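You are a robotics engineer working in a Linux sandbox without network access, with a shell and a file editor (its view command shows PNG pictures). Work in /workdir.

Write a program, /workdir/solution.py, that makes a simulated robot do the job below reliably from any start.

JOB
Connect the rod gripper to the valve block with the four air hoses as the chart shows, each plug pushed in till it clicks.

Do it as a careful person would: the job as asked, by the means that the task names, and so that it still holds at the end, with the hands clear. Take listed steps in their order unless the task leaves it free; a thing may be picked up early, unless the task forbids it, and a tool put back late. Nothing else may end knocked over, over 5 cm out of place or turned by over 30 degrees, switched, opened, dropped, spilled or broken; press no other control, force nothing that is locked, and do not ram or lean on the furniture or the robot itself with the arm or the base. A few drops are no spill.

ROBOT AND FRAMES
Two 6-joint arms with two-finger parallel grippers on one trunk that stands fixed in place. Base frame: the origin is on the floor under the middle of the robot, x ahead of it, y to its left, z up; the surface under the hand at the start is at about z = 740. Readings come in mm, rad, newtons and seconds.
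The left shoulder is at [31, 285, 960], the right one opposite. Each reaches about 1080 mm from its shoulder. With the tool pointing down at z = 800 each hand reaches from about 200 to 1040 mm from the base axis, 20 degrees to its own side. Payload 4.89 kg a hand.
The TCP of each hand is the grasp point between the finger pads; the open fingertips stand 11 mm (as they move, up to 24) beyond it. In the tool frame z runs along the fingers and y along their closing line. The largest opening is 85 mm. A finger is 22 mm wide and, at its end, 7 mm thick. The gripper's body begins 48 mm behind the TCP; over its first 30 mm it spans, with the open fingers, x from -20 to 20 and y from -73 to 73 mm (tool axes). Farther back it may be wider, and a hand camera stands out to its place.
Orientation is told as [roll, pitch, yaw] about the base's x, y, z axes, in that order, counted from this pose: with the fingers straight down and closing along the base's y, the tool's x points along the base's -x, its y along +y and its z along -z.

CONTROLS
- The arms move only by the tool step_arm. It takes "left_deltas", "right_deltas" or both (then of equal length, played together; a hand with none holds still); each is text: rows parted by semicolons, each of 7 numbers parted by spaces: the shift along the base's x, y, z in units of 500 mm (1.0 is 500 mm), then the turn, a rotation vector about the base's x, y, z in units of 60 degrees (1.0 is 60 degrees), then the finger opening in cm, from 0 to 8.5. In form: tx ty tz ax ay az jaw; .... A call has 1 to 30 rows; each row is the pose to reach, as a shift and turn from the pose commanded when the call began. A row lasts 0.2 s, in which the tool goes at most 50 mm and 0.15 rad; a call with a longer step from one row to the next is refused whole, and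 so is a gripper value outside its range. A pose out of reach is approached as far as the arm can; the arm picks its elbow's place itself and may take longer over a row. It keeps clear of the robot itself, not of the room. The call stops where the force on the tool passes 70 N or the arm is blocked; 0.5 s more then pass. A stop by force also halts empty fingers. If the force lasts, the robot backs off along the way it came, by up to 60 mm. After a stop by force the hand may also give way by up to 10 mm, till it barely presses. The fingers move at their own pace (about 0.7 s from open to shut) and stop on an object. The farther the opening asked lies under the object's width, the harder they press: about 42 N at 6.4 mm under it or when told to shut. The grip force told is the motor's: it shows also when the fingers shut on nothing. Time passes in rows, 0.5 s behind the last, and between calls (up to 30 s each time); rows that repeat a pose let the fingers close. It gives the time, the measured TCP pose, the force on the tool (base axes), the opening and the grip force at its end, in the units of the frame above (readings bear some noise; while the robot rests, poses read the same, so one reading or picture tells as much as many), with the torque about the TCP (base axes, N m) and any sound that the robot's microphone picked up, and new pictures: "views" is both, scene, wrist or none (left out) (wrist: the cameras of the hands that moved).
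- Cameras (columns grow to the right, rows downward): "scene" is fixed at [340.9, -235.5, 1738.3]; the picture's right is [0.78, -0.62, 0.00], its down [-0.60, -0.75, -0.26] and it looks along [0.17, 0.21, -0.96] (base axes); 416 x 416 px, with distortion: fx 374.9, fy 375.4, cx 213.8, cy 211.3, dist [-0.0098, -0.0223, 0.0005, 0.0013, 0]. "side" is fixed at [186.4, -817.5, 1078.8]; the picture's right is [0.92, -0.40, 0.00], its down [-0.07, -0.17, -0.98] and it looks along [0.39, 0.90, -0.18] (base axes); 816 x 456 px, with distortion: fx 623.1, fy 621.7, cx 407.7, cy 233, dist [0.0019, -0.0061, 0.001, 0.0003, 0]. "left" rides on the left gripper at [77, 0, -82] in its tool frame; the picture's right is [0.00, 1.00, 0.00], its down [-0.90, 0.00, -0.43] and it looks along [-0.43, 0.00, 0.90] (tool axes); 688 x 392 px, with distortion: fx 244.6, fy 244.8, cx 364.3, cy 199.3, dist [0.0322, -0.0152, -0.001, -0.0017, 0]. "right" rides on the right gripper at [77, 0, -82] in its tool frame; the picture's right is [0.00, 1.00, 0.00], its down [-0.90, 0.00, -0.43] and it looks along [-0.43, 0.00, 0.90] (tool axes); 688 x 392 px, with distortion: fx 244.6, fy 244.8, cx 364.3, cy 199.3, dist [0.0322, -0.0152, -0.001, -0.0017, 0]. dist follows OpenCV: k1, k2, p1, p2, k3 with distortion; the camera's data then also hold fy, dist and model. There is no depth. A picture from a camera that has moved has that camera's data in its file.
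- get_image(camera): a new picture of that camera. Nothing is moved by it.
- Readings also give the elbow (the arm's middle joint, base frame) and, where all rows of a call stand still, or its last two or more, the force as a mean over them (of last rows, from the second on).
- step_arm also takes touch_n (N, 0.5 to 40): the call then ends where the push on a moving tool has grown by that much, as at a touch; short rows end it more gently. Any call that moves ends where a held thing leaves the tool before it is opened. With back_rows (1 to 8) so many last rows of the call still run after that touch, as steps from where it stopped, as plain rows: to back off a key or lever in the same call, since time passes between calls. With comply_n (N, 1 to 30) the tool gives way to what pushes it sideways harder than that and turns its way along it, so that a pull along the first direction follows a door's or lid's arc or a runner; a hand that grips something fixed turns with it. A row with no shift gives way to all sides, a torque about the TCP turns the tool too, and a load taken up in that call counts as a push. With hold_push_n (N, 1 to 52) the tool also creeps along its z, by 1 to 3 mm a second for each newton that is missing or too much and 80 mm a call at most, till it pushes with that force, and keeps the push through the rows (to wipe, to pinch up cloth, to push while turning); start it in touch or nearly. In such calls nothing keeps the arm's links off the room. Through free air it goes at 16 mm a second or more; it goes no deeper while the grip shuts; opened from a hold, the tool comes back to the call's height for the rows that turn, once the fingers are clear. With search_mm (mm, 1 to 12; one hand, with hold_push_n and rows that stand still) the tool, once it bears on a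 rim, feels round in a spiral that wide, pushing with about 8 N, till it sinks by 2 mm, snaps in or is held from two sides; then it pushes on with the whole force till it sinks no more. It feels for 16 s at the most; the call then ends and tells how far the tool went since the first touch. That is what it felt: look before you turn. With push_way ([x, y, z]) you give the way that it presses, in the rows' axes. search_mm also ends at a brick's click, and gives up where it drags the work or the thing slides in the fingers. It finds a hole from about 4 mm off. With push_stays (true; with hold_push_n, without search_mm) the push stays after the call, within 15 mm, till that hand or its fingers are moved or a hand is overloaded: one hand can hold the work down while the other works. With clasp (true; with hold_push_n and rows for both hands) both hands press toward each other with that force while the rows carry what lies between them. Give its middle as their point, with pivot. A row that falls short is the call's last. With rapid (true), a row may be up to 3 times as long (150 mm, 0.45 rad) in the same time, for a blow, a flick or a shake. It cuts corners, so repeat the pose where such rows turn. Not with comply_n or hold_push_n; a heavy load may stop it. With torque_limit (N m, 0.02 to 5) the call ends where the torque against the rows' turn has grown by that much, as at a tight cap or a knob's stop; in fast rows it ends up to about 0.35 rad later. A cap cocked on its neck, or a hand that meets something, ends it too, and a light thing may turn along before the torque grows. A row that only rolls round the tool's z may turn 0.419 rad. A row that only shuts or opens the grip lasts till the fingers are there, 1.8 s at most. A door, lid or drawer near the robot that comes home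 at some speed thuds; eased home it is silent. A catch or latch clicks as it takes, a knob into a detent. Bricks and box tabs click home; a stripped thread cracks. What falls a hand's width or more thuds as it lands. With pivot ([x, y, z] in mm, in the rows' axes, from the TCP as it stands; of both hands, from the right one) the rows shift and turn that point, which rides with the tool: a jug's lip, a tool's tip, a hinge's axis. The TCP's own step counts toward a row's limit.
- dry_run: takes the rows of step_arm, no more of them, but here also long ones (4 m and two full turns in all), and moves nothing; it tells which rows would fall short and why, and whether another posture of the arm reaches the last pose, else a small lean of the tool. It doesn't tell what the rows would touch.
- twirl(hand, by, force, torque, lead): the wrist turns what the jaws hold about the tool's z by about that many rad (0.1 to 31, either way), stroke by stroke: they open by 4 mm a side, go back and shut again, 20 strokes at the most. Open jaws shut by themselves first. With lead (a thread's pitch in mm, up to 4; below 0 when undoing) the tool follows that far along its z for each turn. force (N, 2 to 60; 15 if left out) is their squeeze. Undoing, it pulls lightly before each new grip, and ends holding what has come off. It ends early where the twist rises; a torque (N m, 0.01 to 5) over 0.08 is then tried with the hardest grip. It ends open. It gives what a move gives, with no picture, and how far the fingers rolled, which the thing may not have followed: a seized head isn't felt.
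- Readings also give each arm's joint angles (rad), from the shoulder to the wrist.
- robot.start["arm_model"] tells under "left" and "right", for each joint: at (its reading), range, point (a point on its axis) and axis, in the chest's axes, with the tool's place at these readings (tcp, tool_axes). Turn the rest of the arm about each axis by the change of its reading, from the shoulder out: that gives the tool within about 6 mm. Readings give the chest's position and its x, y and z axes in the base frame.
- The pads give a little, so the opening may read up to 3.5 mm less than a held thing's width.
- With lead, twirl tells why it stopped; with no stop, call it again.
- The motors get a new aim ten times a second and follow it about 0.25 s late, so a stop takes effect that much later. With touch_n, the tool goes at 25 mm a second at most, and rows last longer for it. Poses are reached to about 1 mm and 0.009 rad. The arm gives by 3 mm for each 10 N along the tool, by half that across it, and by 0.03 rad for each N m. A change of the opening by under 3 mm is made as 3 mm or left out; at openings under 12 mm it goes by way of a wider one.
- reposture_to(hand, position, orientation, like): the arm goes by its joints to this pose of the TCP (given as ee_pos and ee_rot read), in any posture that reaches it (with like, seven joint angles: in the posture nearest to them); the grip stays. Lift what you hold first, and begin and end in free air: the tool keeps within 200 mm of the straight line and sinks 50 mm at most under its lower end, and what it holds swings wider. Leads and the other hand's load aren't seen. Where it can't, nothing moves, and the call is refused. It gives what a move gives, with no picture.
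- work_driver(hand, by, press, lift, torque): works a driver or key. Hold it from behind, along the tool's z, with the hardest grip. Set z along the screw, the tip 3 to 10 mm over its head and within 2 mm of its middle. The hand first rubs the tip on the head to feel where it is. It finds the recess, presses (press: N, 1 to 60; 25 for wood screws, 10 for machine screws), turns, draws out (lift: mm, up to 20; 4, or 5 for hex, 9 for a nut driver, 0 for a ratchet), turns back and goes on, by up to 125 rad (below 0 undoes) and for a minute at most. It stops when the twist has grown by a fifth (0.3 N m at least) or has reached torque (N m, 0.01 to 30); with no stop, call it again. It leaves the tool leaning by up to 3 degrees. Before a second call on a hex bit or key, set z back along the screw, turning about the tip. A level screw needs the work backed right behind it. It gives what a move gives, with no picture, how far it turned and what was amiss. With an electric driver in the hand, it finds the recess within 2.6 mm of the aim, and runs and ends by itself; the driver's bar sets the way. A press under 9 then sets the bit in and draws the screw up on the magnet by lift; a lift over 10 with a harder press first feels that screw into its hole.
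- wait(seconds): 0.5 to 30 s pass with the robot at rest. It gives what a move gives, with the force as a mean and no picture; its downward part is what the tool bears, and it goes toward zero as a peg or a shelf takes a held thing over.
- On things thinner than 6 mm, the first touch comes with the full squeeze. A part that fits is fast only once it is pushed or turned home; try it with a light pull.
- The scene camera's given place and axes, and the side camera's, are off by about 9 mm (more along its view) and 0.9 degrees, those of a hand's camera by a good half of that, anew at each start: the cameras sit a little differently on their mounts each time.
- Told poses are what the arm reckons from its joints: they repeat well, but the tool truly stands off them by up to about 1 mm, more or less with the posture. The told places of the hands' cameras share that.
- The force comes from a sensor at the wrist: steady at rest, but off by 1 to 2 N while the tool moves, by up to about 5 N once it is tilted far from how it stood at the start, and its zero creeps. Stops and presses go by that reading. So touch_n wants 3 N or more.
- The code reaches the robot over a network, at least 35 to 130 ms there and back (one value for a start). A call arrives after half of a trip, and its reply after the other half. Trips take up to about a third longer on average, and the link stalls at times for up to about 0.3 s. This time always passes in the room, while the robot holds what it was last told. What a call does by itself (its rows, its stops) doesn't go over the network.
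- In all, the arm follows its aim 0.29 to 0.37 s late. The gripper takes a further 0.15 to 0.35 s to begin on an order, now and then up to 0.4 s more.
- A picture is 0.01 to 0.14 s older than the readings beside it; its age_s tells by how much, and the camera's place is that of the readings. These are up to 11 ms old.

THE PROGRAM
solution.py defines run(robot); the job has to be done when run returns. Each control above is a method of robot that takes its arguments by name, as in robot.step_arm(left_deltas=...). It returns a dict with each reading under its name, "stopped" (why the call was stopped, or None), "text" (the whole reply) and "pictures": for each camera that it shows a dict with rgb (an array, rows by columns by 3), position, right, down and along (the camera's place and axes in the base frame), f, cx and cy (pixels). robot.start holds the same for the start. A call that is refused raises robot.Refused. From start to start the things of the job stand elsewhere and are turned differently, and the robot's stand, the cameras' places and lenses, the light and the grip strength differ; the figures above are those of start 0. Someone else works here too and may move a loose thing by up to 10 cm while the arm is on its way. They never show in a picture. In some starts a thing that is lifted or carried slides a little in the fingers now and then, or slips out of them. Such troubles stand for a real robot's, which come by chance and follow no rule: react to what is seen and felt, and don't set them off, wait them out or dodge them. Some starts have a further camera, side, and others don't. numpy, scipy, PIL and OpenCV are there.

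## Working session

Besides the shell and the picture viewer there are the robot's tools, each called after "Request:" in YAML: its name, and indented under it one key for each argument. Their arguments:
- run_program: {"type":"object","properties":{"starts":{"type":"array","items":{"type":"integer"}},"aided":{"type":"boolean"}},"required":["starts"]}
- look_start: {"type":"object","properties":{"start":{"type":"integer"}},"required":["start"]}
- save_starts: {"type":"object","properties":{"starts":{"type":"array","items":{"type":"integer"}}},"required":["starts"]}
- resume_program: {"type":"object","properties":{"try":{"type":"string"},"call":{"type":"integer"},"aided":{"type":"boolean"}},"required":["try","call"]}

Start 0 reads:
time: 0.0
left_ee_pos: [530.4, 181.4, 1093.5]
left_ee_rot: [0.0, 0.0, -0.002]
left_ft_force: [0.0, 0.0, 0.0]
left_torque: [0.0, 0.0, 0.0]
left_finger_gap: 85.2
left_grasp_force: 0.0
left_joint angles: [0.213, 0.049, 0.0, 1.648, 1.696, 1.571, 0.211]
left_elbow: [79.2, 408.9, 1383.9]
right_ee_pos: [645.4, -369.5, 1041.9]
right_ee_rot: [-0.003, 0.0, 0.0]
right_ft_force: [0.0, 0.0, 0.0]
right_torque: [0.0, 0.0, 0.0]
right_finger_gap: 85.2
right_grasp_force: 0.2
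right_joint angles: [-0.143, 0.215, 0.0, 1.59, 1.806, 1.574, -0.141]
right_elbow: [150.9, -426.1, 1374.8]
chest position: [-0.1, 0.2, 960.2]
chest axes: [[1.0, -0.0004, 0.0], [0.0004, 1.0, 0.0], [0.0, 0.0, 1.0]]
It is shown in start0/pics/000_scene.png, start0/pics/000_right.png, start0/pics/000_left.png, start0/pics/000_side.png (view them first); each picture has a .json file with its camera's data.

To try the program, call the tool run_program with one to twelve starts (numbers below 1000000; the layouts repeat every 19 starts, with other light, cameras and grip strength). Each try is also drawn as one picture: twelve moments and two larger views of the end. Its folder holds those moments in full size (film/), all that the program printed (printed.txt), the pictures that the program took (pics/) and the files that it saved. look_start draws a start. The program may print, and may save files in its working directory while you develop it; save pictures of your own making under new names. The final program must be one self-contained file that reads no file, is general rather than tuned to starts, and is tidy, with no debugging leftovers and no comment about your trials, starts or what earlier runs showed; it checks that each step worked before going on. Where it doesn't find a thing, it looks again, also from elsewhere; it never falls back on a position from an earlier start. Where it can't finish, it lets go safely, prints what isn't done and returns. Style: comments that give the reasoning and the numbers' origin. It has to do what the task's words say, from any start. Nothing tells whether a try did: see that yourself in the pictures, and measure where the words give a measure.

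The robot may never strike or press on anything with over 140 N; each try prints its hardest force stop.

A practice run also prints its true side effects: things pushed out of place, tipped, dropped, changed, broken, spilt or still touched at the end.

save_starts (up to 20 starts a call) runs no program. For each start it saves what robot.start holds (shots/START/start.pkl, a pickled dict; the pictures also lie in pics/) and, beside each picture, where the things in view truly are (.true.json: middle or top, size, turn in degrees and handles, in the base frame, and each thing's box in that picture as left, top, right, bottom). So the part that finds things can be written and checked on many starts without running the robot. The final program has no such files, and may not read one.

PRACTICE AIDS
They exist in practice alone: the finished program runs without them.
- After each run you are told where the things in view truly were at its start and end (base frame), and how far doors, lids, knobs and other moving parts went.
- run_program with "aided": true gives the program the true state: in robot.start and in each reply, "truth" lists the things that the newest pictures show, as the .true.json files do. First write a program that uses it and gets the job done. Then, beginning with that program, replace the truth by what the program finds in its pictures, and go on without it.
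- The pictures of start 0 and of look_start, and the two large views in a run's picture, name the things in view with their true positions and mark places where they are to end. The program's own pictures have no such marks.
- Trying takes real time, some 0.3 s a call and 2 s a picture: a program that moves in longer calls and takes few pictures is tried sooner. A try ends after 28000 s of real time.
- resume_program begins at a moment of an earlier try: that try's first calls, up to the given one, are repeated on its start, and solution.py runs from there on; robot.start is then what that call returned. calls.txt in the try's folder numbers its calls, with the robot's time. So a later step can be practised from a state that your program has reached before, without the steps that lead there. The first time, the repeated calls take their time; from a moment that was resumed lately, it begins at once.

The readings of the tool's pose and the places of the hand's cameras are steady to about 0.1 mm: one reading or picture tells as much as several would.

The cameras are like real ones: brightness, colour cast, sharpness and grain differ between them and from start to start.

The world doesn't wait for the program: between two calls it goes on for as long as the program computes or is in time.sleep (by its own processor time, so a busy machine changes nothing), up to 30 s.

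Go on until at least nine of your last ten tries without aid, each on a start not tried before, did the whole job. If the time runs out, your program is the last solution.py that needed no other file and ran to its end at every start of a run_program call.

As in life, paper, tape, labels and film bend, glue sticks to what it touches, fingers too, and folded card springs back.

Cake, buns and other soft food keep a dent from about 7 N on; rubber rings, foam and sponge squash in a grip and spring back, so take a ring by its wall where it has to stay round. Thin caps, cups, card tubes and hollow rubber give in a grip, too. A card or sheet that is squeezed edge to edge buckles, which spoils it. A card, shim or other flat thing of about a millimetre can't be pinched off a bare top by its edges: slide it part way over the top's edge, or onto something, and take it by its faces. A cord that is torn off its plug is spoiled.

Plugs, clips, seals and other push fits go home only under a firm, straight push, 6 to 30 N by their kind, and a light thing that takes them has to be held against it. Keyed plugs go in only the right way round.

```bash
cd /workdir; ls -laR . | head -50; for f in start0/pics/*.json; do echo $f; cat $f; echo; done; nproc; free -g; python3 -c "import cv2, numpy, scipy; print(cv2.__version__, numpy.__version__, scipy.__version__)"
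```

```text
.:
total 16
drwxr-xr-x  4 agent agent 4096 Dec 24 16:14 .
drwxr-xr-x 22 root  root  4096 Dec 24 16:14 ..
drwxr-xr-x  2 agent agent 4096 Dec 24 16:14 pics
drwxr-xr-x  3 agent agent 4096 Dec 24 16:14 start0

./pics:
total 8
drwxr-xr-x 2 agent agent 4096 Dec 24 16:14 .
drwxr-xr-x 4 agent agent 4096 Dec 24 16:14 ..

./start0:
total 12
drwxr-xr-x 3 agent agent 4096 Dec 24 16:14 .
drwxr-xr-x 4 agent agent 4096 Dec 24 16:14 ..
drwxr-xr-x 2 agent agent 4096 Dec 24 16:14 pics

./start0/pics:
total 1464
drwxr-xr-x 2 agent agent   4096 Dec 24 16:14 .
drwxr-xr-x 3 agent agent   4096 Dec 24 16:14 ..
-rw-r--r-- 1 agent agent    270 Jan  1  1970 000_left.json
-rw-r--r-- 1 agent agent 391888 Jan  1  1970 000_left.png
-rw-r--r-- 1 agent agent    271 Jan  1  1970 000_right.json
-rw-r--r-- 1 agent agent 318559 Jan  1  1970 000_right.png
-rw-r--r-- 1 agent agent    275 Jan  1  1970 000_scene.json
-rw-r--r-- 1 agent agent 296777 Jan  1  1970 000_scene.png
-rw-r--r-- 1 agent agent    272 Jan  1  1970 000_side.json
-rw-r--r-- 1 agent agent 461178 Jan  1  1970 000_side.png
start0/pics/000_left.json
{"position": [453.0, 182.5, 1174.2], "right": [0.0011, 1.0, 0.0004], "down": [0.9021, -0.0011, 0.4316], "along": [0.4316, -0.0, -0.9021], "f": 244.6, "cx": 364.3, "cy": 199.3, "fy": 244.8, "dist": [0.0322, -0.0152, -0.001, -0.0017, 0], "model": "radial", "age_s": 0.023}
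start0/pics/000_right.json
{"position": [568.8, -369.1, 1123.8], "right": [0.0004, 1.0, -0.0021], "down": [0.9019, 0.0005, 0.432], "along": [0.432, -0.002, -0.9019], "f": 244.6, "cx": 364.3, "cy": 199.3, "fy": 244.8, "dist": [0.0322, -0.0152, -0.001, -0.0017, 0], "model": "radial", "age_s": 0.024}
start0/pics/000_scene.json
{"position": [340.9, -235.5, 1738.3], "right": [0.7814, -0.624, 0.0], "down": [-0.6018, -0.7535, -0.2646], "along": [0.1651, 0.2068, -0.9643], "f": 374.9, "cx": 213.8, "cy": 211.3, "fy": 375.4, "dist": [-0.0098, -0.0223, 0.0005, 0.0013, 0], "model": "radial", "age_s": 0.047}
start0/pics/000_side.json
{"position": [186.4, -817.5, 1078.8], "right": [0.9186, -0.3952, 0.0], "down": [-0.0727, -0.169, -0.9829], "along": [0.3884, 0.9029, -0.184], "f": 623.1, "cx": 407.7, "cy": 233.0, "fy": 621.7, "dist": [0.0019, -0.0061, 0.001, 0.0003, 0], "model": "radial", "age_s": 0.042}
2
               total        used        free      shared  buff/cache   available
Mem:               3           0           3           0           0           3
Swap:              0           0           0
4.12.0 2.3.5 1.16.1
```

View /workdir/start0/pics/000_scene.png

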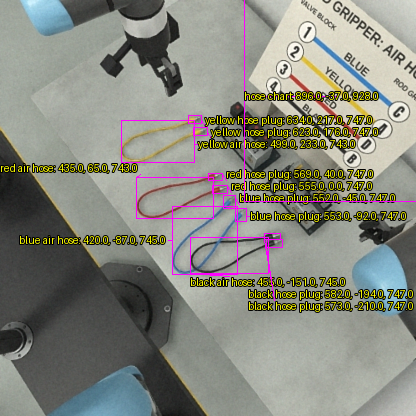

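View /workdir/start0/pics/000_right.png

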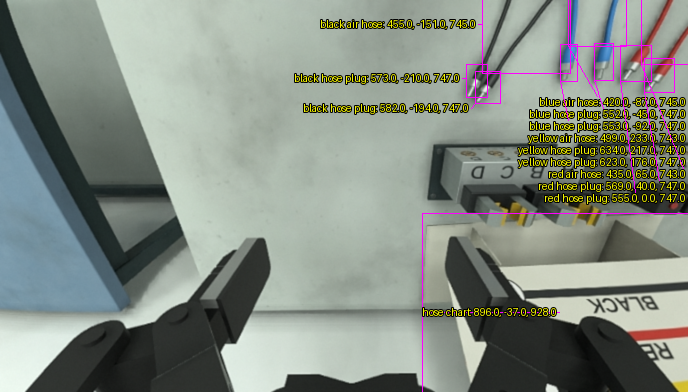

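View /workdir/start0/pics/000_left.png

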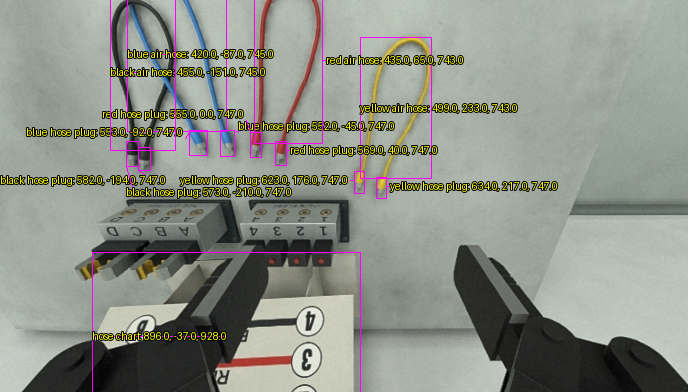

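View /workdir/start0/pics/000_side.png

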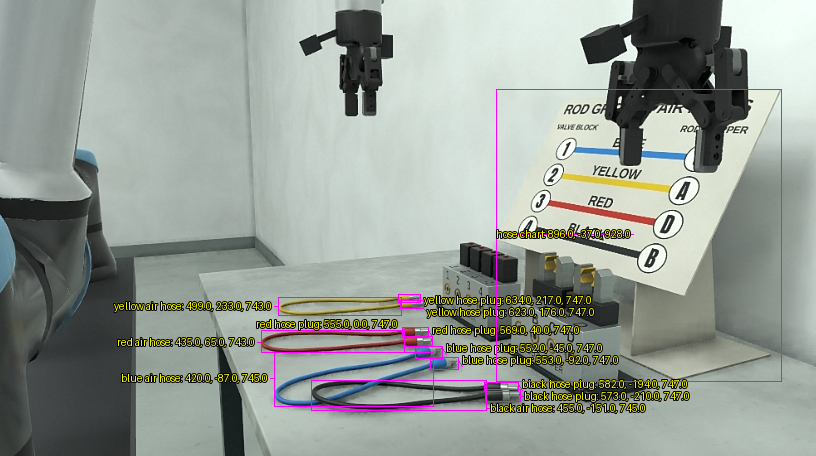

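Request:
save_starts:
  starts: [0,1,2,3,4,5,6,7,8,9,10,11,12,13,14,15,16,17,18]

```text
shots/0: start.pkl, pics/000_scene.true.json, pics/000_right.true.json, pics/000_left.true.json, pics/000_side.true.json
shots/1: start.pkl, pics/000_scene.true.json, pics/000_right.true.json, pics/000_left.true.json, pics/000_side.true.json
shots/2: start.pkl, pics/000_scene.true.json, pics/000_right.true.json, pics/000_left.true.json, pics/000_side.true.json
shots/3: start.pkl, pics/000_scene.true.json, pics/000_right.true.json, pics/000_left.true.json, pics/000_side.true.json
shots/4: start.pkl, pics/000_scene.true.json, pics/000_right.true.json, pics/000_left.true.json, pics/000_side.true.json
shots/5: start.pkl, pics/000_scene.true.json, pics/000_right.true.json, pics/000_left.true.json, pics/000_side.true.json
shots/6: start.pkl, pics/000_scene.true.json, pics/000_right.true.json, pics/000_left.true.json, pics/000_side.true.json
shots/7: start.pkl, pics/000_scene.true.json, pics/000_right.true.json, pics/000_left.true.json, pics/000_side.true.json
shots/8: start.pkl, pics/000_scene.true.json, pics/000_right.true.json, pics/000_left.true.json, pics/000_side.true.json
shots/9: start.pkl, pics/000_scene.true.json, pics/000_right.true.json, pics/000_left.true.json, pics/000_side.true.json
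shots/10: start.pkl, pics/000_scene.true.json, pics/000_right.true.json, pics/000_left.true.json, pics/000_side.true.json
shots/11: start.pkl, pics/000_scene.true.json, pics/000_right.true.json, pics/000_left.true.json, pics/000_side.true.json
shots/12: start.pkl, pics/000_scene.true.json, pics/000_right.true.json, pics/000_left.true.json, pics/000_side.true.json
shots/13: start.pkl, pics/000_scene.true.json, pics/000_right.true.json, pics/000_left.true.json, pics/000_side.true.json
shots/14: start.pkl, pics/000_scene.true.json, pics/000_right.true.json, pics/000_left.true.json, pics/000_side.true.json
shots/15: start.pkl, pics/000_scene.true.json, pics/000_right.true.json, pics/000_left.true.json, pics/000_side.true.json
shots/16: start.pkl, pics/000_scene.true.json, pics/000_right.true.json, pics/000_left.true.json, pics/000_side.true.json
shots/17: start.pkl, pics/000_scene.true.json, pics/000_right.true.json, pics/000_left.true.json, pics/000_side.true.json
shots/18: start.pkl, pics/000_scene.true.json, pics/000_right.true.json, pics/000_left.true.json, pics/000_side.true.json
```

```bash
cd /workdir; ls -R shots/0; cat shots/0/pics/000_scene.true.json; echo; cat shots/0/pics/000_side.true.json | head -c 1500; python3 -c "
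import pickle
d=pickle.load(open('shots/0/start.pkl','rb'))
for k,v in d.items():
    if k=='pictures':
        for c,p in v.items(): print(c,{a:(b if a!='rgb' else b.shape) for a,b in p.items()})
    else: print(k,v)
"
```

```text
shots/0:
pics
start.pkl

shots/0/pics:
000_left.json
000_left.png
000_left.true.json
000_right.json
000_right.png
000_right.true.json
000_scene.json
000_scene.png
000_scene.true.json
000_side.json
000_side.png
000_side.true.json
{"time_s": 0.0, "things": [{"name": "blue air hose", "centre": [420.0, -87.0, 745.0], "corners": [[336.0, -124.0, 743.0], [534.0, -95.0, 749.0], [533.0, -47.0, 747.0], [327.0, -81.0, 743.0]], "top_z": 749.0, "box": [172, 206, 237, 274]}, {"name": "blue hose plug", "centre": [552.0, -45.0, 747.0], "size": [14.0, 14.0, 42.0], "yaw": -82.0, "tilt": 90, "foot_top_z": [740.0, 754.0], "box": [223, 195, 235, 208]}, {"name": "blue hose plug", "centre": [553.0, -92.0, 747.0], "size": [14.0, 14.0, 42.0], "yaw": -81.0, "tilt": 86, "foot_top_z": [739.0, 756.0], "box": [235, 208, 246, 221]}, {"name": "yellow air hose", "centre": [499.0, 233.0, 743.0], "corners": [[604.0, 182.0, 747.0], [615.0, 222.0, 747.0], [416.0, 280.0, 743.0], [406.0, 236.0, 743.0]], "top_z": 747.0, "box": [121, 120, 194, 162]}, {"name": "yellow hose plug", "centre": [634.0, 217.0, 747.0], "size": [14.0, 14.0, 42.0], "yaw": -106.0, "tilt": 90, "foot_top_z": [740.0, 754.0], "box": [188, 115, 201, 123]}, {"name": "yellow hose plug", "centre": [623.0, 176.0, 747.0], "size": [14.0, 14.0, 42.0], "yaw": -106.0, "tilt": 90, "foot_top_z": [740.0, 754.0], "box": [193, 127, 207, 135]}, {"name": "red air hose", "centre": [435.0, 65.0, 743.0], "corners": [[536.0, 7.0, 747.0], [550.0, 46.0, 747.0], [355.0, 116.0, 743.0], [342.0, 75.0, 743.0]], "top_z": 747.0, "box": [136,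 177, 213, 218]}, {"name": "red hose plug", "centre": [569.0, 40.0, 747.0], "size": [14.0, 14.0, 42.0], "yaw": -109.0, "tilt": 90, "foot_top_z": [740.0, 754.0], "box": [208, 173, 222, 180]}, {"name": "red hose plug", "centre": [555.0, 0.0, 747.0], "size": [14.0, 14.0, 42.0], "yaw": -109.0, "tilt": 90, "foot_top_z": [740.0, 754.0], "box": [212, 185, 227, 193]}, {"name": "black air hose", "centre": [455.0, -151.0, 745.0], "corners": [[554.0, -204.0, 747.0], [564.0, -185.0, 747.0], [385.0, -97.0, 746.0], [363.0, -135.0, 749.0]], "top_z": 749.0, "box": [190, 237, 268, 273]}, {"name": "black hose plug", "centre": [582.0, -194.0, 747.0], "size": [14.0, 14.0, 42.0], "yaw": -117.0, "tilt": 90, "foot_top_z": [740.0, 754.0], "box": [264, 233, 280, 239]}, {"name": "black hose plug", "centre": [573.0, -210.0, 747.0], "size": [14.0, 14.0, 42.0], "yaw": -109.0, "tilt": 90, "foot_top_z": [740.0, 754.0], "box": [266, 239, 282, 247]}, {"name": "hose chart", "centre": [896.0, -37.0, 928.0], "size": [420.0, 195.0, 375.0], "yaw": -87.0, "tilt": 0, "foot_top_z": [740.0, 1115.0], "box": [244, -6, 432, 201]}]}
{"time_s": 0.0, "things": [{"name": "blue air hose", "centre": [420.0, -87.0, 745.0], "corners": [[336.0, -124.0, 743.0], [534.0, -95.0, 749.0], [533.0, -47.0, 747.0], [327.0, -81.0, 743.0]], "top_z": 749.0, "box": [274, 352, 433, 406]}, {"name": "blue hose plug", "centre": [552.0, -45.0, 747.0], "size": [14.0, 14.0, 42.0], "yaw": -82.0, "tilt": 90, "foot_top_z": [740.0, 754.0], "box": [415, 346, 442, 358]}, {"name": "blue hose plug", "centre": [553.0, -92.0, 747.0], "size": [14.0, 14.0, 42.0], "yaw": -81.0, "tilt": 86, "foot_top_z": [739.0, 756.0], "box": [430, 357, 458, 369]}, {"name": "yellow air hose", "centre": [499.0, 233.0, 743.0], "corners": [[604.0, 182.0, 747.0], [615.0, 222.0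, 747.0], [416.0, 280.0, 743.0], [406.0, 236.0, 743.0]], "top_z": 747.0, "box": [278, 297, 401, 315]}, {"name": "yellow hose plug", "centre": [634.0, 217.0, 747.0], "size": [14.0, 14.0, 42.0], "yaw": -106.0, "tilt": 90, "foot_top_z": [740.0, 754.0], "box": [398, 294, 420, 302]}, {"name": "yellow hose plug", "centre": [623.0, 176.0, 747.0], "size": [14.0, 14.0, 42.0], "yaw": -106.0, "tilt": 90, "foot_top_z": [740.0, 754.0], "box": [400, 300, 423, 308]}, {"name": "red air hose", "centre": [435.0, 65.0, 743.0], "corners": [[536.0, 7.0, 747.0], [550.0, 46.0, 747.0], [355.0, 116.0, 743.0], [342.0, 75.0, 743.0]], "top_z": 747.0, "box": [261, 330, 404, 352]}, {"name": "red hose plug", "centre": [569.0, 40.0, 747.0], "size": [14.0, 14.0, 42.0], "yaw": -109.0, "tilt": 90, "foot_top_z": [740.0, 754.0], "stopped None
text time: 0.0
left_ee_pos: [530.4, 181.4, 1093.5]
left_ee_rot: [0.0, 0.0, -0.002]
left_ft_force: [0.0, 0.0, 0.0]
left_torque: [0.0, 0.0, 0.0]
left_finger_gap: 85.2
left_grasp_force: 0.0
left_joint angles: [0.213, 0.049, 0.0, 1.648, 1.696, 1.571, 0.211]
left_elbow: [79.2, 408.9, 1383.9]
right_ee_pos: [645.4, -369.5, 1041.9]
right_ee_rot: [-0.003, 0.0, 0.0]
right_ft_force: [0.0, 0.0, 0.0]
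right_torque: [0.0, 0.0, 0.0]
right_finger_gap: 85.2
right_grasp_force: 0.2
right_joint angles: [-0.143, 0.215, 0.0, 1.59, 1.806, 1.574, -0.141]
right_elbow: [150.9, -426.1, 1374.8]
chest position: [-0.1, 0.2, 960.2]
chest axes: [[1.0, -0.0004, 0.0], [0.0004, 1.0, 0.0], [0.0, 0.0, 1.0]]
time 0.0
left_ee_pos [530.4, 181.4, 1093.5]
left_ee_rot [0.0, 0.0, -0.002]
left_ft_force [0.0, 0.0, 0.0]
left_torque [0.0, 0.0, 0.0]
left_finger_gap 85.2
left_grasp_force 0.0
left_joint angles [0.213, 0.049, 0.0, 1.648, 1.696, 1.571, 0.211]
left_elbow [79.2, 408.9, 1383.9]
right_ee_pos [645.4, -369.5, 1041.9]
right_ee_rot [-0.003, 0.0, 0.0]
right_ft_force [0.0, 0.0, 0.0]
right_torque [0.0, 0.0, 0.0]
right_finger_gap 85.2
right_grasp_force 0.2
right_joint angles [-0.143, 0.215, 0.0, 1.59, 1.806, 1.574, -0.141]
right_elbow [150.9, -426.1, 1374.8]
chest position [-0.1, 0.2, 960.2]
chest axes [[1.0, -0.0004, 0.0], [0.0004, 1.0, 0.0], [0.0, 0.0, 1.0]]
scene {'position': array([ 340.9, -235.5, 1738.3]), 'right': array([ 0.7814, -0.624 ,  0.    ]), 'down': array([-0.6018, -0.7535, -0.2646]), 'along': array([ 0.1651,  0.2068, -0.9643]), 'f': 374.9, 'cx': 213.8, 'cy': 211.3, 'fy': 375.4, 'dist': array([-0.0098, -0.0223,  0.0005,  0.0013,  0.    ]), 'model': 'radial', 'age_s': 0.047, 'rgb': (416, 416, 3)}
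right {'position': array([ 568.8, -369.1, 1123.8]), 'right': array([ 4.0e-04,  1.0e+00, -2.1e-03]), 'down': array([9.019e-01, 5.000e-04, 4.320e-01]), 'along': array([ 0.432 , -0.002 , -0.9019]), 'f': 244.6, 'cx': 364.3, 'cy': 199.3, 'fy': 244.8, 'dist': array([ 0.0322, -0.0152, -0.001 , -0.0017,  0.    ]), 'model': 'radial', 'age_s': 0.024, 'rgb': (392, 688, 3)}
left {'position': array([ 453. ,  182.5, 1174.2]), 'right': array([1.1e-03, 1.0e+00, 4.0e-04]), 'down': array([ 0.9021, -0.0011,  0.4316]), 'along': array([ 0.4316, -0.    , -0.9021]), 'f': 244.6, 'cx': 364.3, 'cy': 199.3, 'fy': 244.8, 'dist': array([ 0.0322, -0.0152, -0.001 , -0.0017,  0.    ]), 'model': 'radial', 'age_s': 0.023, 'rgb': (392, 688, 3)}
side {'position': array([ 186.4, -817.5, 1078.8]), 'right': array([ 0.9186, -0.3952,  0.    ]), 'down': array([-0.0727, -0.169 , -0.9829]), 'along': array([ 0.3884,  0.9029, -0.184 ]), 'f': 623.1, 'cx': 407.7, 'cy': 233.0, 'fy': 621.7, 'dist': array([ 0.0019, -0.0061,  0.001 ,  0.0003,  0.    ]), 'model': 'radial', 'age_s': 0.042, 'rgb': (456, 816, 3)}
arm_model {'left': {'at': [0.21223, 0.04922, 0.0, 1.64689, 1.69629, 1.5708, 0.21171], 'range': [[-2.96706, 2.96706], [-1.65806, 1.95477], [0.0, 0.0], [0.03491, 2.86234], [-1.15192, 4.76475], [-2.96706, 2.96706], [-3.05433, 3.05433]], 'point': [[60.0, 420.0, 0.0], [30.9, 285.1, 0.0], [30.9, 285.1, 0.0], [79.0, 408.8, 424.5], [459.2, 326.8, 375.5], [432.4, 202.7, 375.5], [530.2, 181.6, 275.5]], 'axis': [[0.0, 0.0, -1.0], [0.2106, 0.9776, 0.0], [0.0, 0.0, 0.0], [0.2106, 0.9776, 0.0], [-0.2106, -0.9776, 0.0], [0.9776, -0.2106, 0.0001], [-0.0001, 0.0, 1.0]], 'slides': [False, False, False, False, False, False, False], 'tcp': [530.2, 181.6, 133.4], 'tool_axes': [[-1.0, 0.0006, -0.0001], [0.0006, 1.0, 0.0], [0.0001, 0.0, -1.0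]]}, 'right': {'at': [-0.14242, 0.21537, 0.0, 1.59034, 1.80676, 1.57341, -0.14207], 'range': [[-2.96706, 2.96706], [-1.65806, 1.95477], [0.0, 0.0], [0.03491, 2.86234], [-1.15192, 4.76475], [-2.96706, 2.96706], [-3.05433, 3.05433]], 'point': [[60.0, -420.0, 0.0], [79.6, -283.4, 0.0], [79.6, -283.4, 0.0], [150.9, -426.0, 415.2], [528.3, -480.1, 324.0], [546.3, -354.3, 324.0], [645.3, -368.8, 224.1]], 'axis': [[0.0, 0.0, 1.0], [0.1419, 0.9899, 0.0], [0.0, 0.0, 0.0], [0.1419, 0.9899, 0.0], [-0.1419, -0.9899, 0.0], [-0.9899, 0.1419, -0.001], [0.0006, -0.0028, -1.0]], 'slides': [False, False, False, False, False, False, False], 'tcp': [645.4, -369.2, 82.0], 'tool_axes': [[-1.0, 0.0003, -0.0006], [0.0003, 1.0, -0.0028], [0.0006, -0.0028, -1.0]]}}
```

```bash
cd /workdir; mkdir -p v; cat > mont.py <<'E'
import sys, cv2, numpy as np
def mont(files, cols, out, scale=1.0, labels=None):
    ims=[]
    for i,f in enumerate(files):
        im=cv2.imread(f) if isinstance(f,str) else f
        if im is None: im=np.zeros((50,50,3),np.uint8)
        if scale!=1: im=cv2.resize(im,None,fx=scale,fy=scale,interpolation=cv2.INTER_CUBIC if scale>1 else cv2.INTER_AREA)
        im=im.copy()
        lab=labels[i] if labels else (f if isinstance(f,str) else str(i))
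        cv2.putText(im,str(lab),(3,14),0,0.45,(255,0,255),1)
        ims.append(im)
    h=max(i.shape[0] for i in ims); w=max(i.shape[1] for i in ims)
    rows=(len(ims)+cols-1)//cols
    M=np.zeros((rows*h,cols*w,3),np.uint8)
    for k,im in enumerate(ims):
        M[(k//cols)*h:(k//cols)*h+im.shape[0],(k%cols)*w:(k%cols)*w+im.shape[1]]=im
    cv2.imwrite(out,M)
if __name__=='__main__':
    mont(sys.argv[4:],int(sys.argv[2]),sys.argv[1],float(sys.argv[3]))
E
python3 mont.py v/a.png 4 1 shots/{0,1,2,3,4,5,6,7,8,9,10,11}/pics/000_scene.png
python3 mont.py v/b.png 4 1 shots/{12,13,14,15,16,17,18}/pics/000_scene.png
python3 mont.py v/c.png 2 1 shots/{0,1,2,3,4,5}/pics/000_side.png
```

```text
(no output)
```

View /workdir/v/a.png

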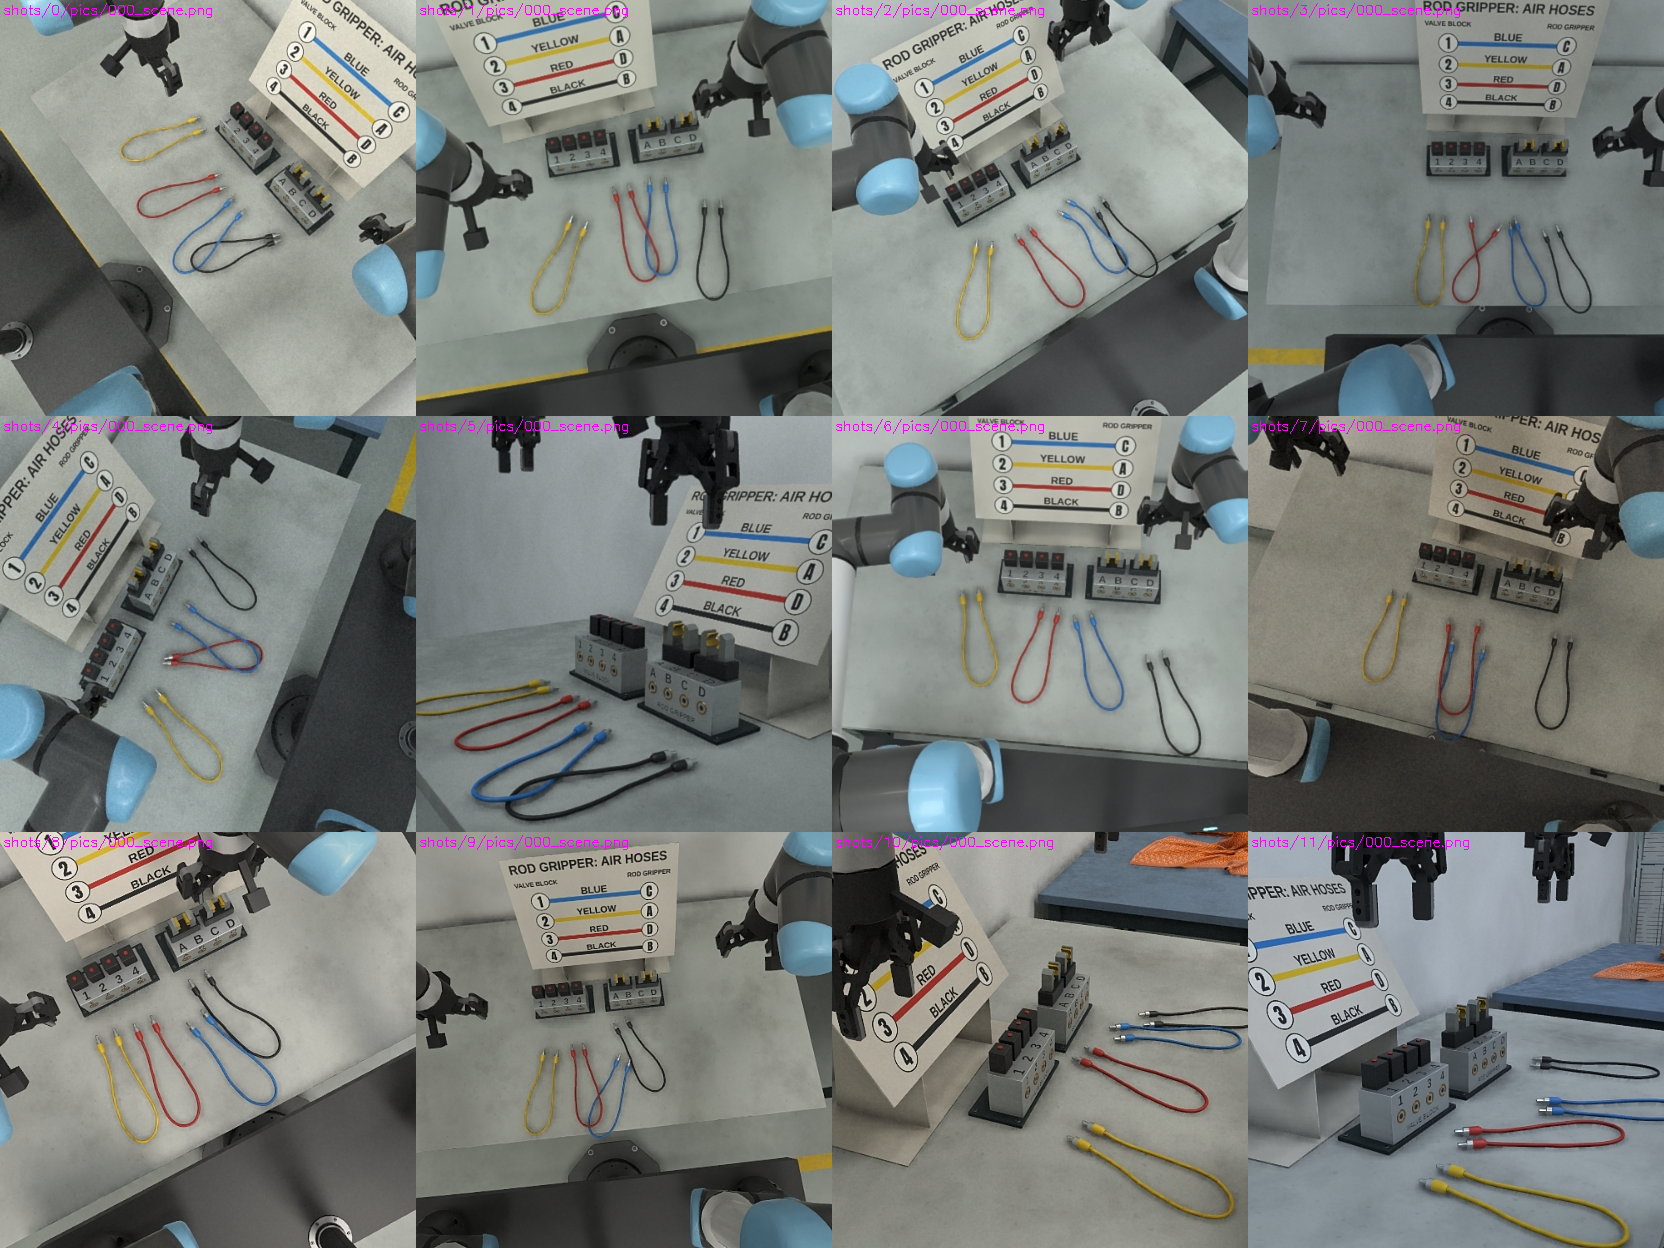

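View /workdir/v/b.png

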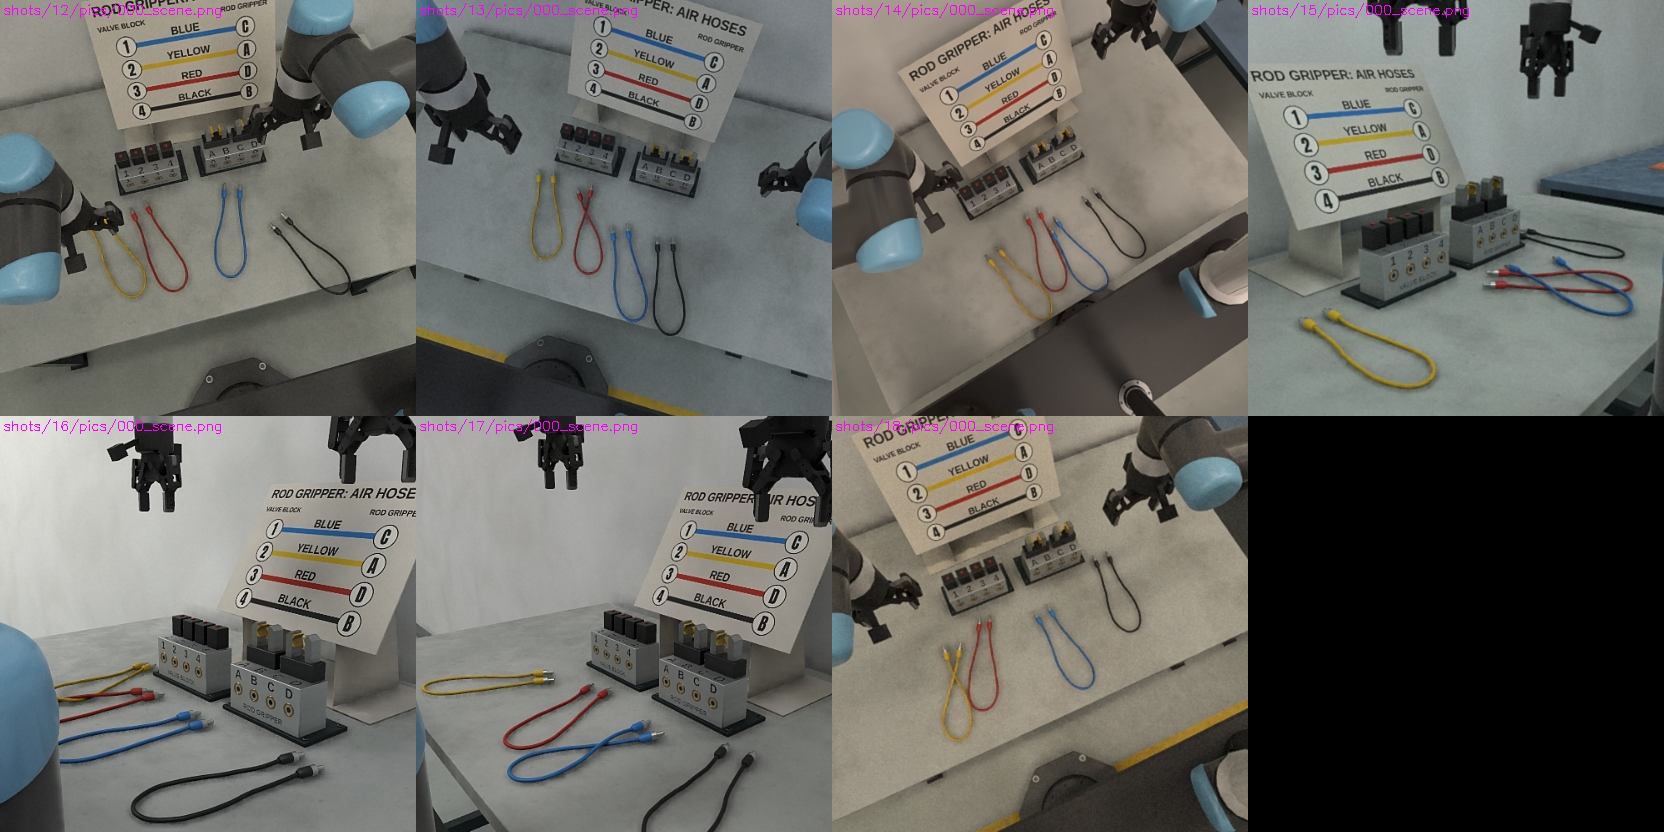

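View /workdir/v/c.png

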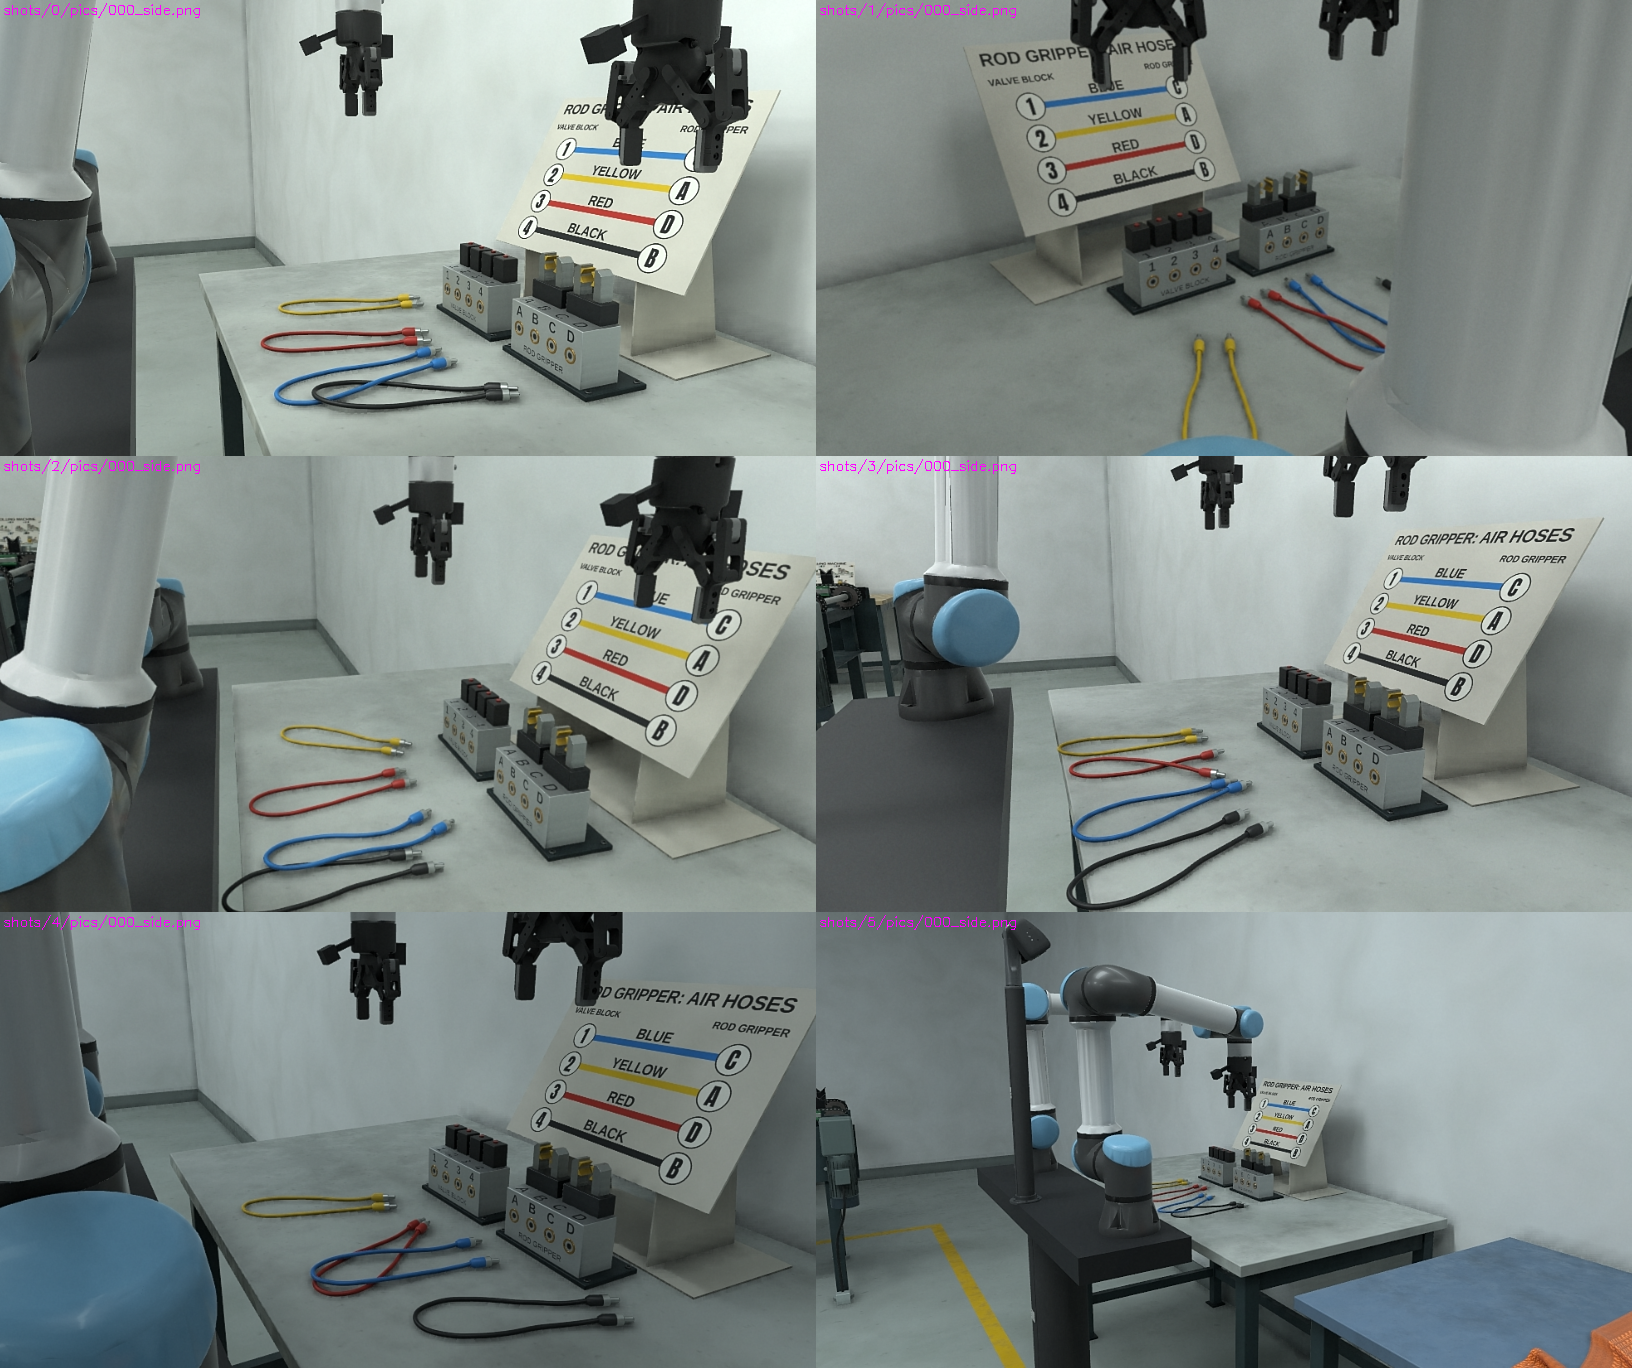

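```bash
cd /workdir; cat > tr.py <<'E'
import json,pickle,glob
for s in range(19):
    d=pickle.load(open(f'shots/{s}/start.pkl','rb'))
    th={}
    for f in glob.glob(f'shots/{s}/pics/*.true.json'):
        for t in json.load(open(f))['things']:
            th[(t['name'],tuple(t['centre']))]=t
    print(s,'L',d['left_ee_pos'],'R',d['right_ee_pos'],list(d['pictures']),d['pictures']['left']['rgb'].shape,d['pictures']['left']['f'],d['pictures']['right']['f'])
    o=''
    for k in sorted(th):
        t=th[k]
        if 'air hose' in k[0]: continue
        o+=f" {k[0][:3]}{[int(x) for x in k[1]]}y{t['yaw']:.0f}t{t['tilt']}"
    print('  ',o)
E
python3 tr.py
python3 - <<'E'
import cv2
im=cv2.imread('/workdir/shots/0/pics/000_side.png')[220:420,380:680]
cv2.imwrite('/workdir/v/a.png',cv2.resize(im,None,fx=4,fy=4,interpolation=cv2.INTER_CUBIC))
E
```

```text
0 L [530.4, 181.4, 1093.5] R [645.4, -369.5, 1041.9] ['scene', 'right', 'left', 'side'] (392, 688, 3) 244.6 244.6
    bla[573, -210, 747]y-109t90 bla[582, -194, 747]y-117t90 blu[552, -45, 747]y-82t90 blu[553, -92, 747]y-81t86 hos[896, -37, 928]y-87t0 red[555, 0, 747]y-109t90 red[569, 40, 747]y-109t90 yel[623, 176, 747]y-106t90 yel[634, 217, 747]y-106t90
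1 L [528.2, 188.7, 1115.8] R [625.1, -237.0, 1104.5] ['scene', 'right', 'left', 'side'] (392, 688, 3) 244.6 244.6
    bla[507, -270, 747]y-101t90 bla[515, -229, 747]y-101t90 blu[591, -141, 747]y-98t90 blu[597, -100, 747]y-97t90 hos[890, 65, 928]y-85t0 red[588, -8, 747]y-84t90 red[589, -48, 747]y-83t87 yel[512, 84, 747]y-122t90 yel[534, 120, 747]y-122t90
2 L [538.0, 156.1, 1050.4] R [665.8, -284.7, 1069.0] ['scene', 'right', 'left', 'side'] (392, 688, 3) 244.6 244.6
    bla[391, -200, 747]y-95t90 bla[408, -233, 747]y-90t90 blu[438, -115, 747]y-62t90 blu[460, -150, 747]y-63t90 hos[799, -80, 928]y-86t0 red[439, 28, 747]y-84t90 red[444, -14, 747]y-84t90 yel[458, 105, 747]y-127t90 yel[484, 139, 747]y-127t90
3 L [605.4, 525.3, 1132.0] R [550.2, -109.1, 1121.0] ['scene', 'right', 'left', 'side'] (392, 688, 3) 244.6 244.6
    bla[434, -38, 747]y-70t90 bla[448, -78, 747]y-70t90 blu[453, 61, 747]y-85t90 blu[471, 44, 747]y-75t90 hos[846, 98, 928]y-91t0 red[449, 100, 747]y51t90 red[474, 174, 748]y96t96 yel[473, 256, 747]y-95t90 yel[476, 298, 747]y-95t90
4 L [544.1, 261.9, 1051.9] R [519.8, -209.2, 1114.5] ['scene', 'right', 'left', 'side'] (392, 688, 3) 244.6 244.6
    bla[587, -280, 747]y-115t90 bla[605, -242, 747]y-115t90 blu[537, -92, 747]y-105t90 blu[552, -32, 747]y-96t87 hos[825, -82, 928]y-93t0 red[519, 63, 747]y-65t90 red[522, 48, 747]y-54t90 yel[505, 148, 747]y-114t90 yel[523, 186, 747]y-114t90
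5 L [514.2, 222.8, 1140.3] R [511.8, -229.4, 1064.9] ['scene', 'right', 'left', 'side'] (392, 688, 3) 244.6 244.6
    bla[520, -198, 747]y-95t89 bla[526, -233, 747]y-94t90 blu[482, -53, 747]y-66t90 blu[490, -95, 747]y-66t90 hos[829, -58, 928]y-88t0 red[533, 68, 747]y-77t90 red[542, 27, 747]y-77t90 yel[522, 130, 747]y-96t90 yel[527, 172, 747]y-96t90
6 L [486.8, 367.0, 1069.3] R [555.5, -72.8, 1098.7] ['scene', 'right', 'left', 'side'] (392, 688, 3) 244.6 244.6
    bla[404, -81, 747]y-70t90 bla[419, -121, 747]y-70t90 blu[495, 101, 747]y-70t90 blu[509, 62, 747]y-70t90 hos[807, 158, 928]y-89t0 red[509, 147, 747]y-101t90 red[517, 189, 747]y-101t90 yel[540, 393, 747]y-75t90 yel[551, 352, 747]y-75t90
7 L [602.5, 364.3, 1113.9] R [538.0, -159.3, 1137.8] ['scene', 'right', 'left', 'side'] (392, 688, 3) 244.6 244.6
    bla[487, -251, 747]y-90t90 bla[487, -209, 747]y-90t90 blu[406, -32, 747]y-94t90 blu[408, 51, 747]y-84t90 hos[787, -28, 928]y-95t0 red[460, 75, 747]y-78t90 red[474, -4, 747]y-90t90 yel[504, 209, 747]y-90t90 yel[504, 251, 747]y-90t90
8 L [484.3, 283.5, 1108.4] R [553.2, -85.8, 1095.8] ['scene', 'right', 'left', 'side'] (392, 688, 3) 244.6 244.6
    bla[509, 8, 747]y-84t90 bla[513, -34, 747]y-84t90 blu[425, 52, 747]y-75t90 blu[436, 11, 747]y-75t90 hos[776, -10, 928]y-92t0 red[476, 123, 747]y-92t90 red[478, 165, 747]y-92t90 yel[488, 210, 747]y-95t90 yel[491, 252, 747]y-95t90
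9 L [581.3, 239.9, 1051.8] R [630.6, -387.6, 1133.2] ['scene', 'right', 'left', 'side'] (392, 688, 3) 244.6 244.6
    bla[601, -96, 747]y-67t90 bla[617, -135, 747]y-67t90 blu[480, -120, 747]y-111t90 blu[501, -89, 747]y-118t90 red[545, 10, 747]y-82t90 red[546, 46, 747]y-83t90 yel[532, 98, 747]y-104t90 yel[543, 139, 747]y-104t90
10 L [631.0, 505.0, 1062.8] R [549.5, -109.4, 1091.7] ['scene', 'right', 'left', 'side'] (392, 688, 3) 244.6 244.6
    bla[421, -66, 747]y-65t90 bla[439, -104, 747]y-65t90 blu[466, 3, 747]y-64t90 blu[484, -35, 747]y-64t90 hos[791, 232, 928]y-89t0 red[510, 64, 747]y-107t90 red[522, 105, 747]y-107t90 yel[453, 271, 747]y-107t90 yel[465, 311, 747]y-107t90
11 L [499.6, 418.2, 1086.9] R [546.0, -126.3, 1080.3] ['scene', 'right', 'left', 'side'] (392, 688, 3) 244.6 244.6
    bla[561, -133, 747]y-73t90 bla[573, -173, 747]y-73t90 blu[462, 64, 747]y-63t90 blu[481, 26, 747]y-63t90 hos[835, 207, 928]y-82t0 red[520, 229, 747]y-53t90 red[546, 195, 747]y-53t90 yel[511, 305, 747]y-90t90 yel[511, 347, 747]y-90t90
12 L [510.3, 232.3, 1033.3] R [599.0, -168.3, 1080.3] ['scene', 'right', 'left', 'side'] (392, 688, 3) 244.6 244.6
    bla[517, -169, 747]y-63t90 bla[536, -207, 747]y-63t90 blu[642, -110, 747]y-107t90 blu[655, -70, 747]y-107t90 hos[928, -49, 928]y-92t0 red[649, 181, 747]y-76t90 red[659, 140, 747]y-76t90 yel[655, 303, 747]y-70t90 yel[669, 264, 747]y-70t90
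13 L [549.8, 111.5, 1134.9] R [630.6, -451.5, 1063.3] ['scene', 'right', 'left', 'side'] (392, 688, 3) 244.6 244.6
    bla[553, -241, 747]y-73t90 bla[565, -281, 747]y-73t90 blu[549, -117, 747]y-65t90 blu[567, -155, 747]y-65t90 red[633, 6, 747]y125t90 red[652, -23, 749]y96t98 yel[654, 131, 747]y-71t90 yel[663, 91, 747]y-70t90
14 L [536.1, 163.9, 1109.4] R [655.4, -363.6, 1087.5] ['scene', 'right', 'left', 'side'] (392, 688, 3) 244.6 244.6
    bla[432, -181, 747]y-81t90 bla[439, -222, 747]y-81t90 blu[400, -42, 747]y-92t90 blu[423, -72, 747]y-83t90 hos[788, -109, 928]y-86t0 red[474, -39, 747]y-95t90 red[477, 3, 747]y-94t90 yel[426, 162, 747]y-78t90 yel[434, 121, 747]y-78t90
15 L [486.7, 279.0, 1133.3] R [548.3, -116.7, 1064.9] ['scene', 'right', 'left', 'side'] (392, 688, 3) 244.6 244.6
    bla[655, -193, 747]y-87t90 bla[657, -235, 747]y-87t90 blu[503, -109, 747]y-120t90 blu[545, -11, 749]y-104t85 hos[833, 90, 928]y-92t0 red[524, 69, 747]y-50t90 red[554, 19, 747]y-56t90 yel[645, 321, 747]y-94t90 yel[648, 363, 747]y-94t90
16 L [606.9, 250.1, 1071.8] R [627.3, -251.6, 1118.7] ['scene', 'right', 'left', 'side'] (392, 688, 3) 244.6 244.6
    bla[510, -265, 747]y-101t90 bla[517, -223, 747]y-101t90 blu[486, -59, 747]y-99t90 blu[492, -18, 747]y-99t90 hos[807, -10, 928]y-93t0 red[487, 123, 747]y-107t85 red[492, 91, 747]y-96t90 yel[566, 259, 747]y-79t90 yel[574, 241, 747]y-71t90
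17 L [617.5, 243.4, 1124.1] R [634.2, -323.8, 1089.5] ['scene', 'right', 'left', 'side'] (392, 688, 3) 244.6 244.6
    bla[568, -286, 747]y-71t90 bla[582, -326, 747]y-71t90 blu[510, -189, 749]y69t97 blu[523, -148, 747]y95t90 hos[838, -57, 928]y-90t0 red[536, 34, 747]y-67t90 red[551, -4, 747]y-67t90 yel[489, 121, 747]y-117t90 yel[508, 159, 747]y-117t90
18 L [634.6, 177.4, 1044.0] R [643.8, -354.3, 1038.5] ['scene', 'right', 'left', 'side'] (392, 688, 3) 244.6 244.6
    bla[696, -375, 747]y-95t90 bla[699, -333, 747]y-95t90 blu[610, -109, 747]y-85t90 blu[613, -151, 747]y-85t90 hos[960, -85, 928]y-88t0 red[651, 17, 747]y-111t90 red[657, 45, 747]y-116t90 yel[611, 120, 747]y63t90 yel[619, 156, 749]y89t97
```

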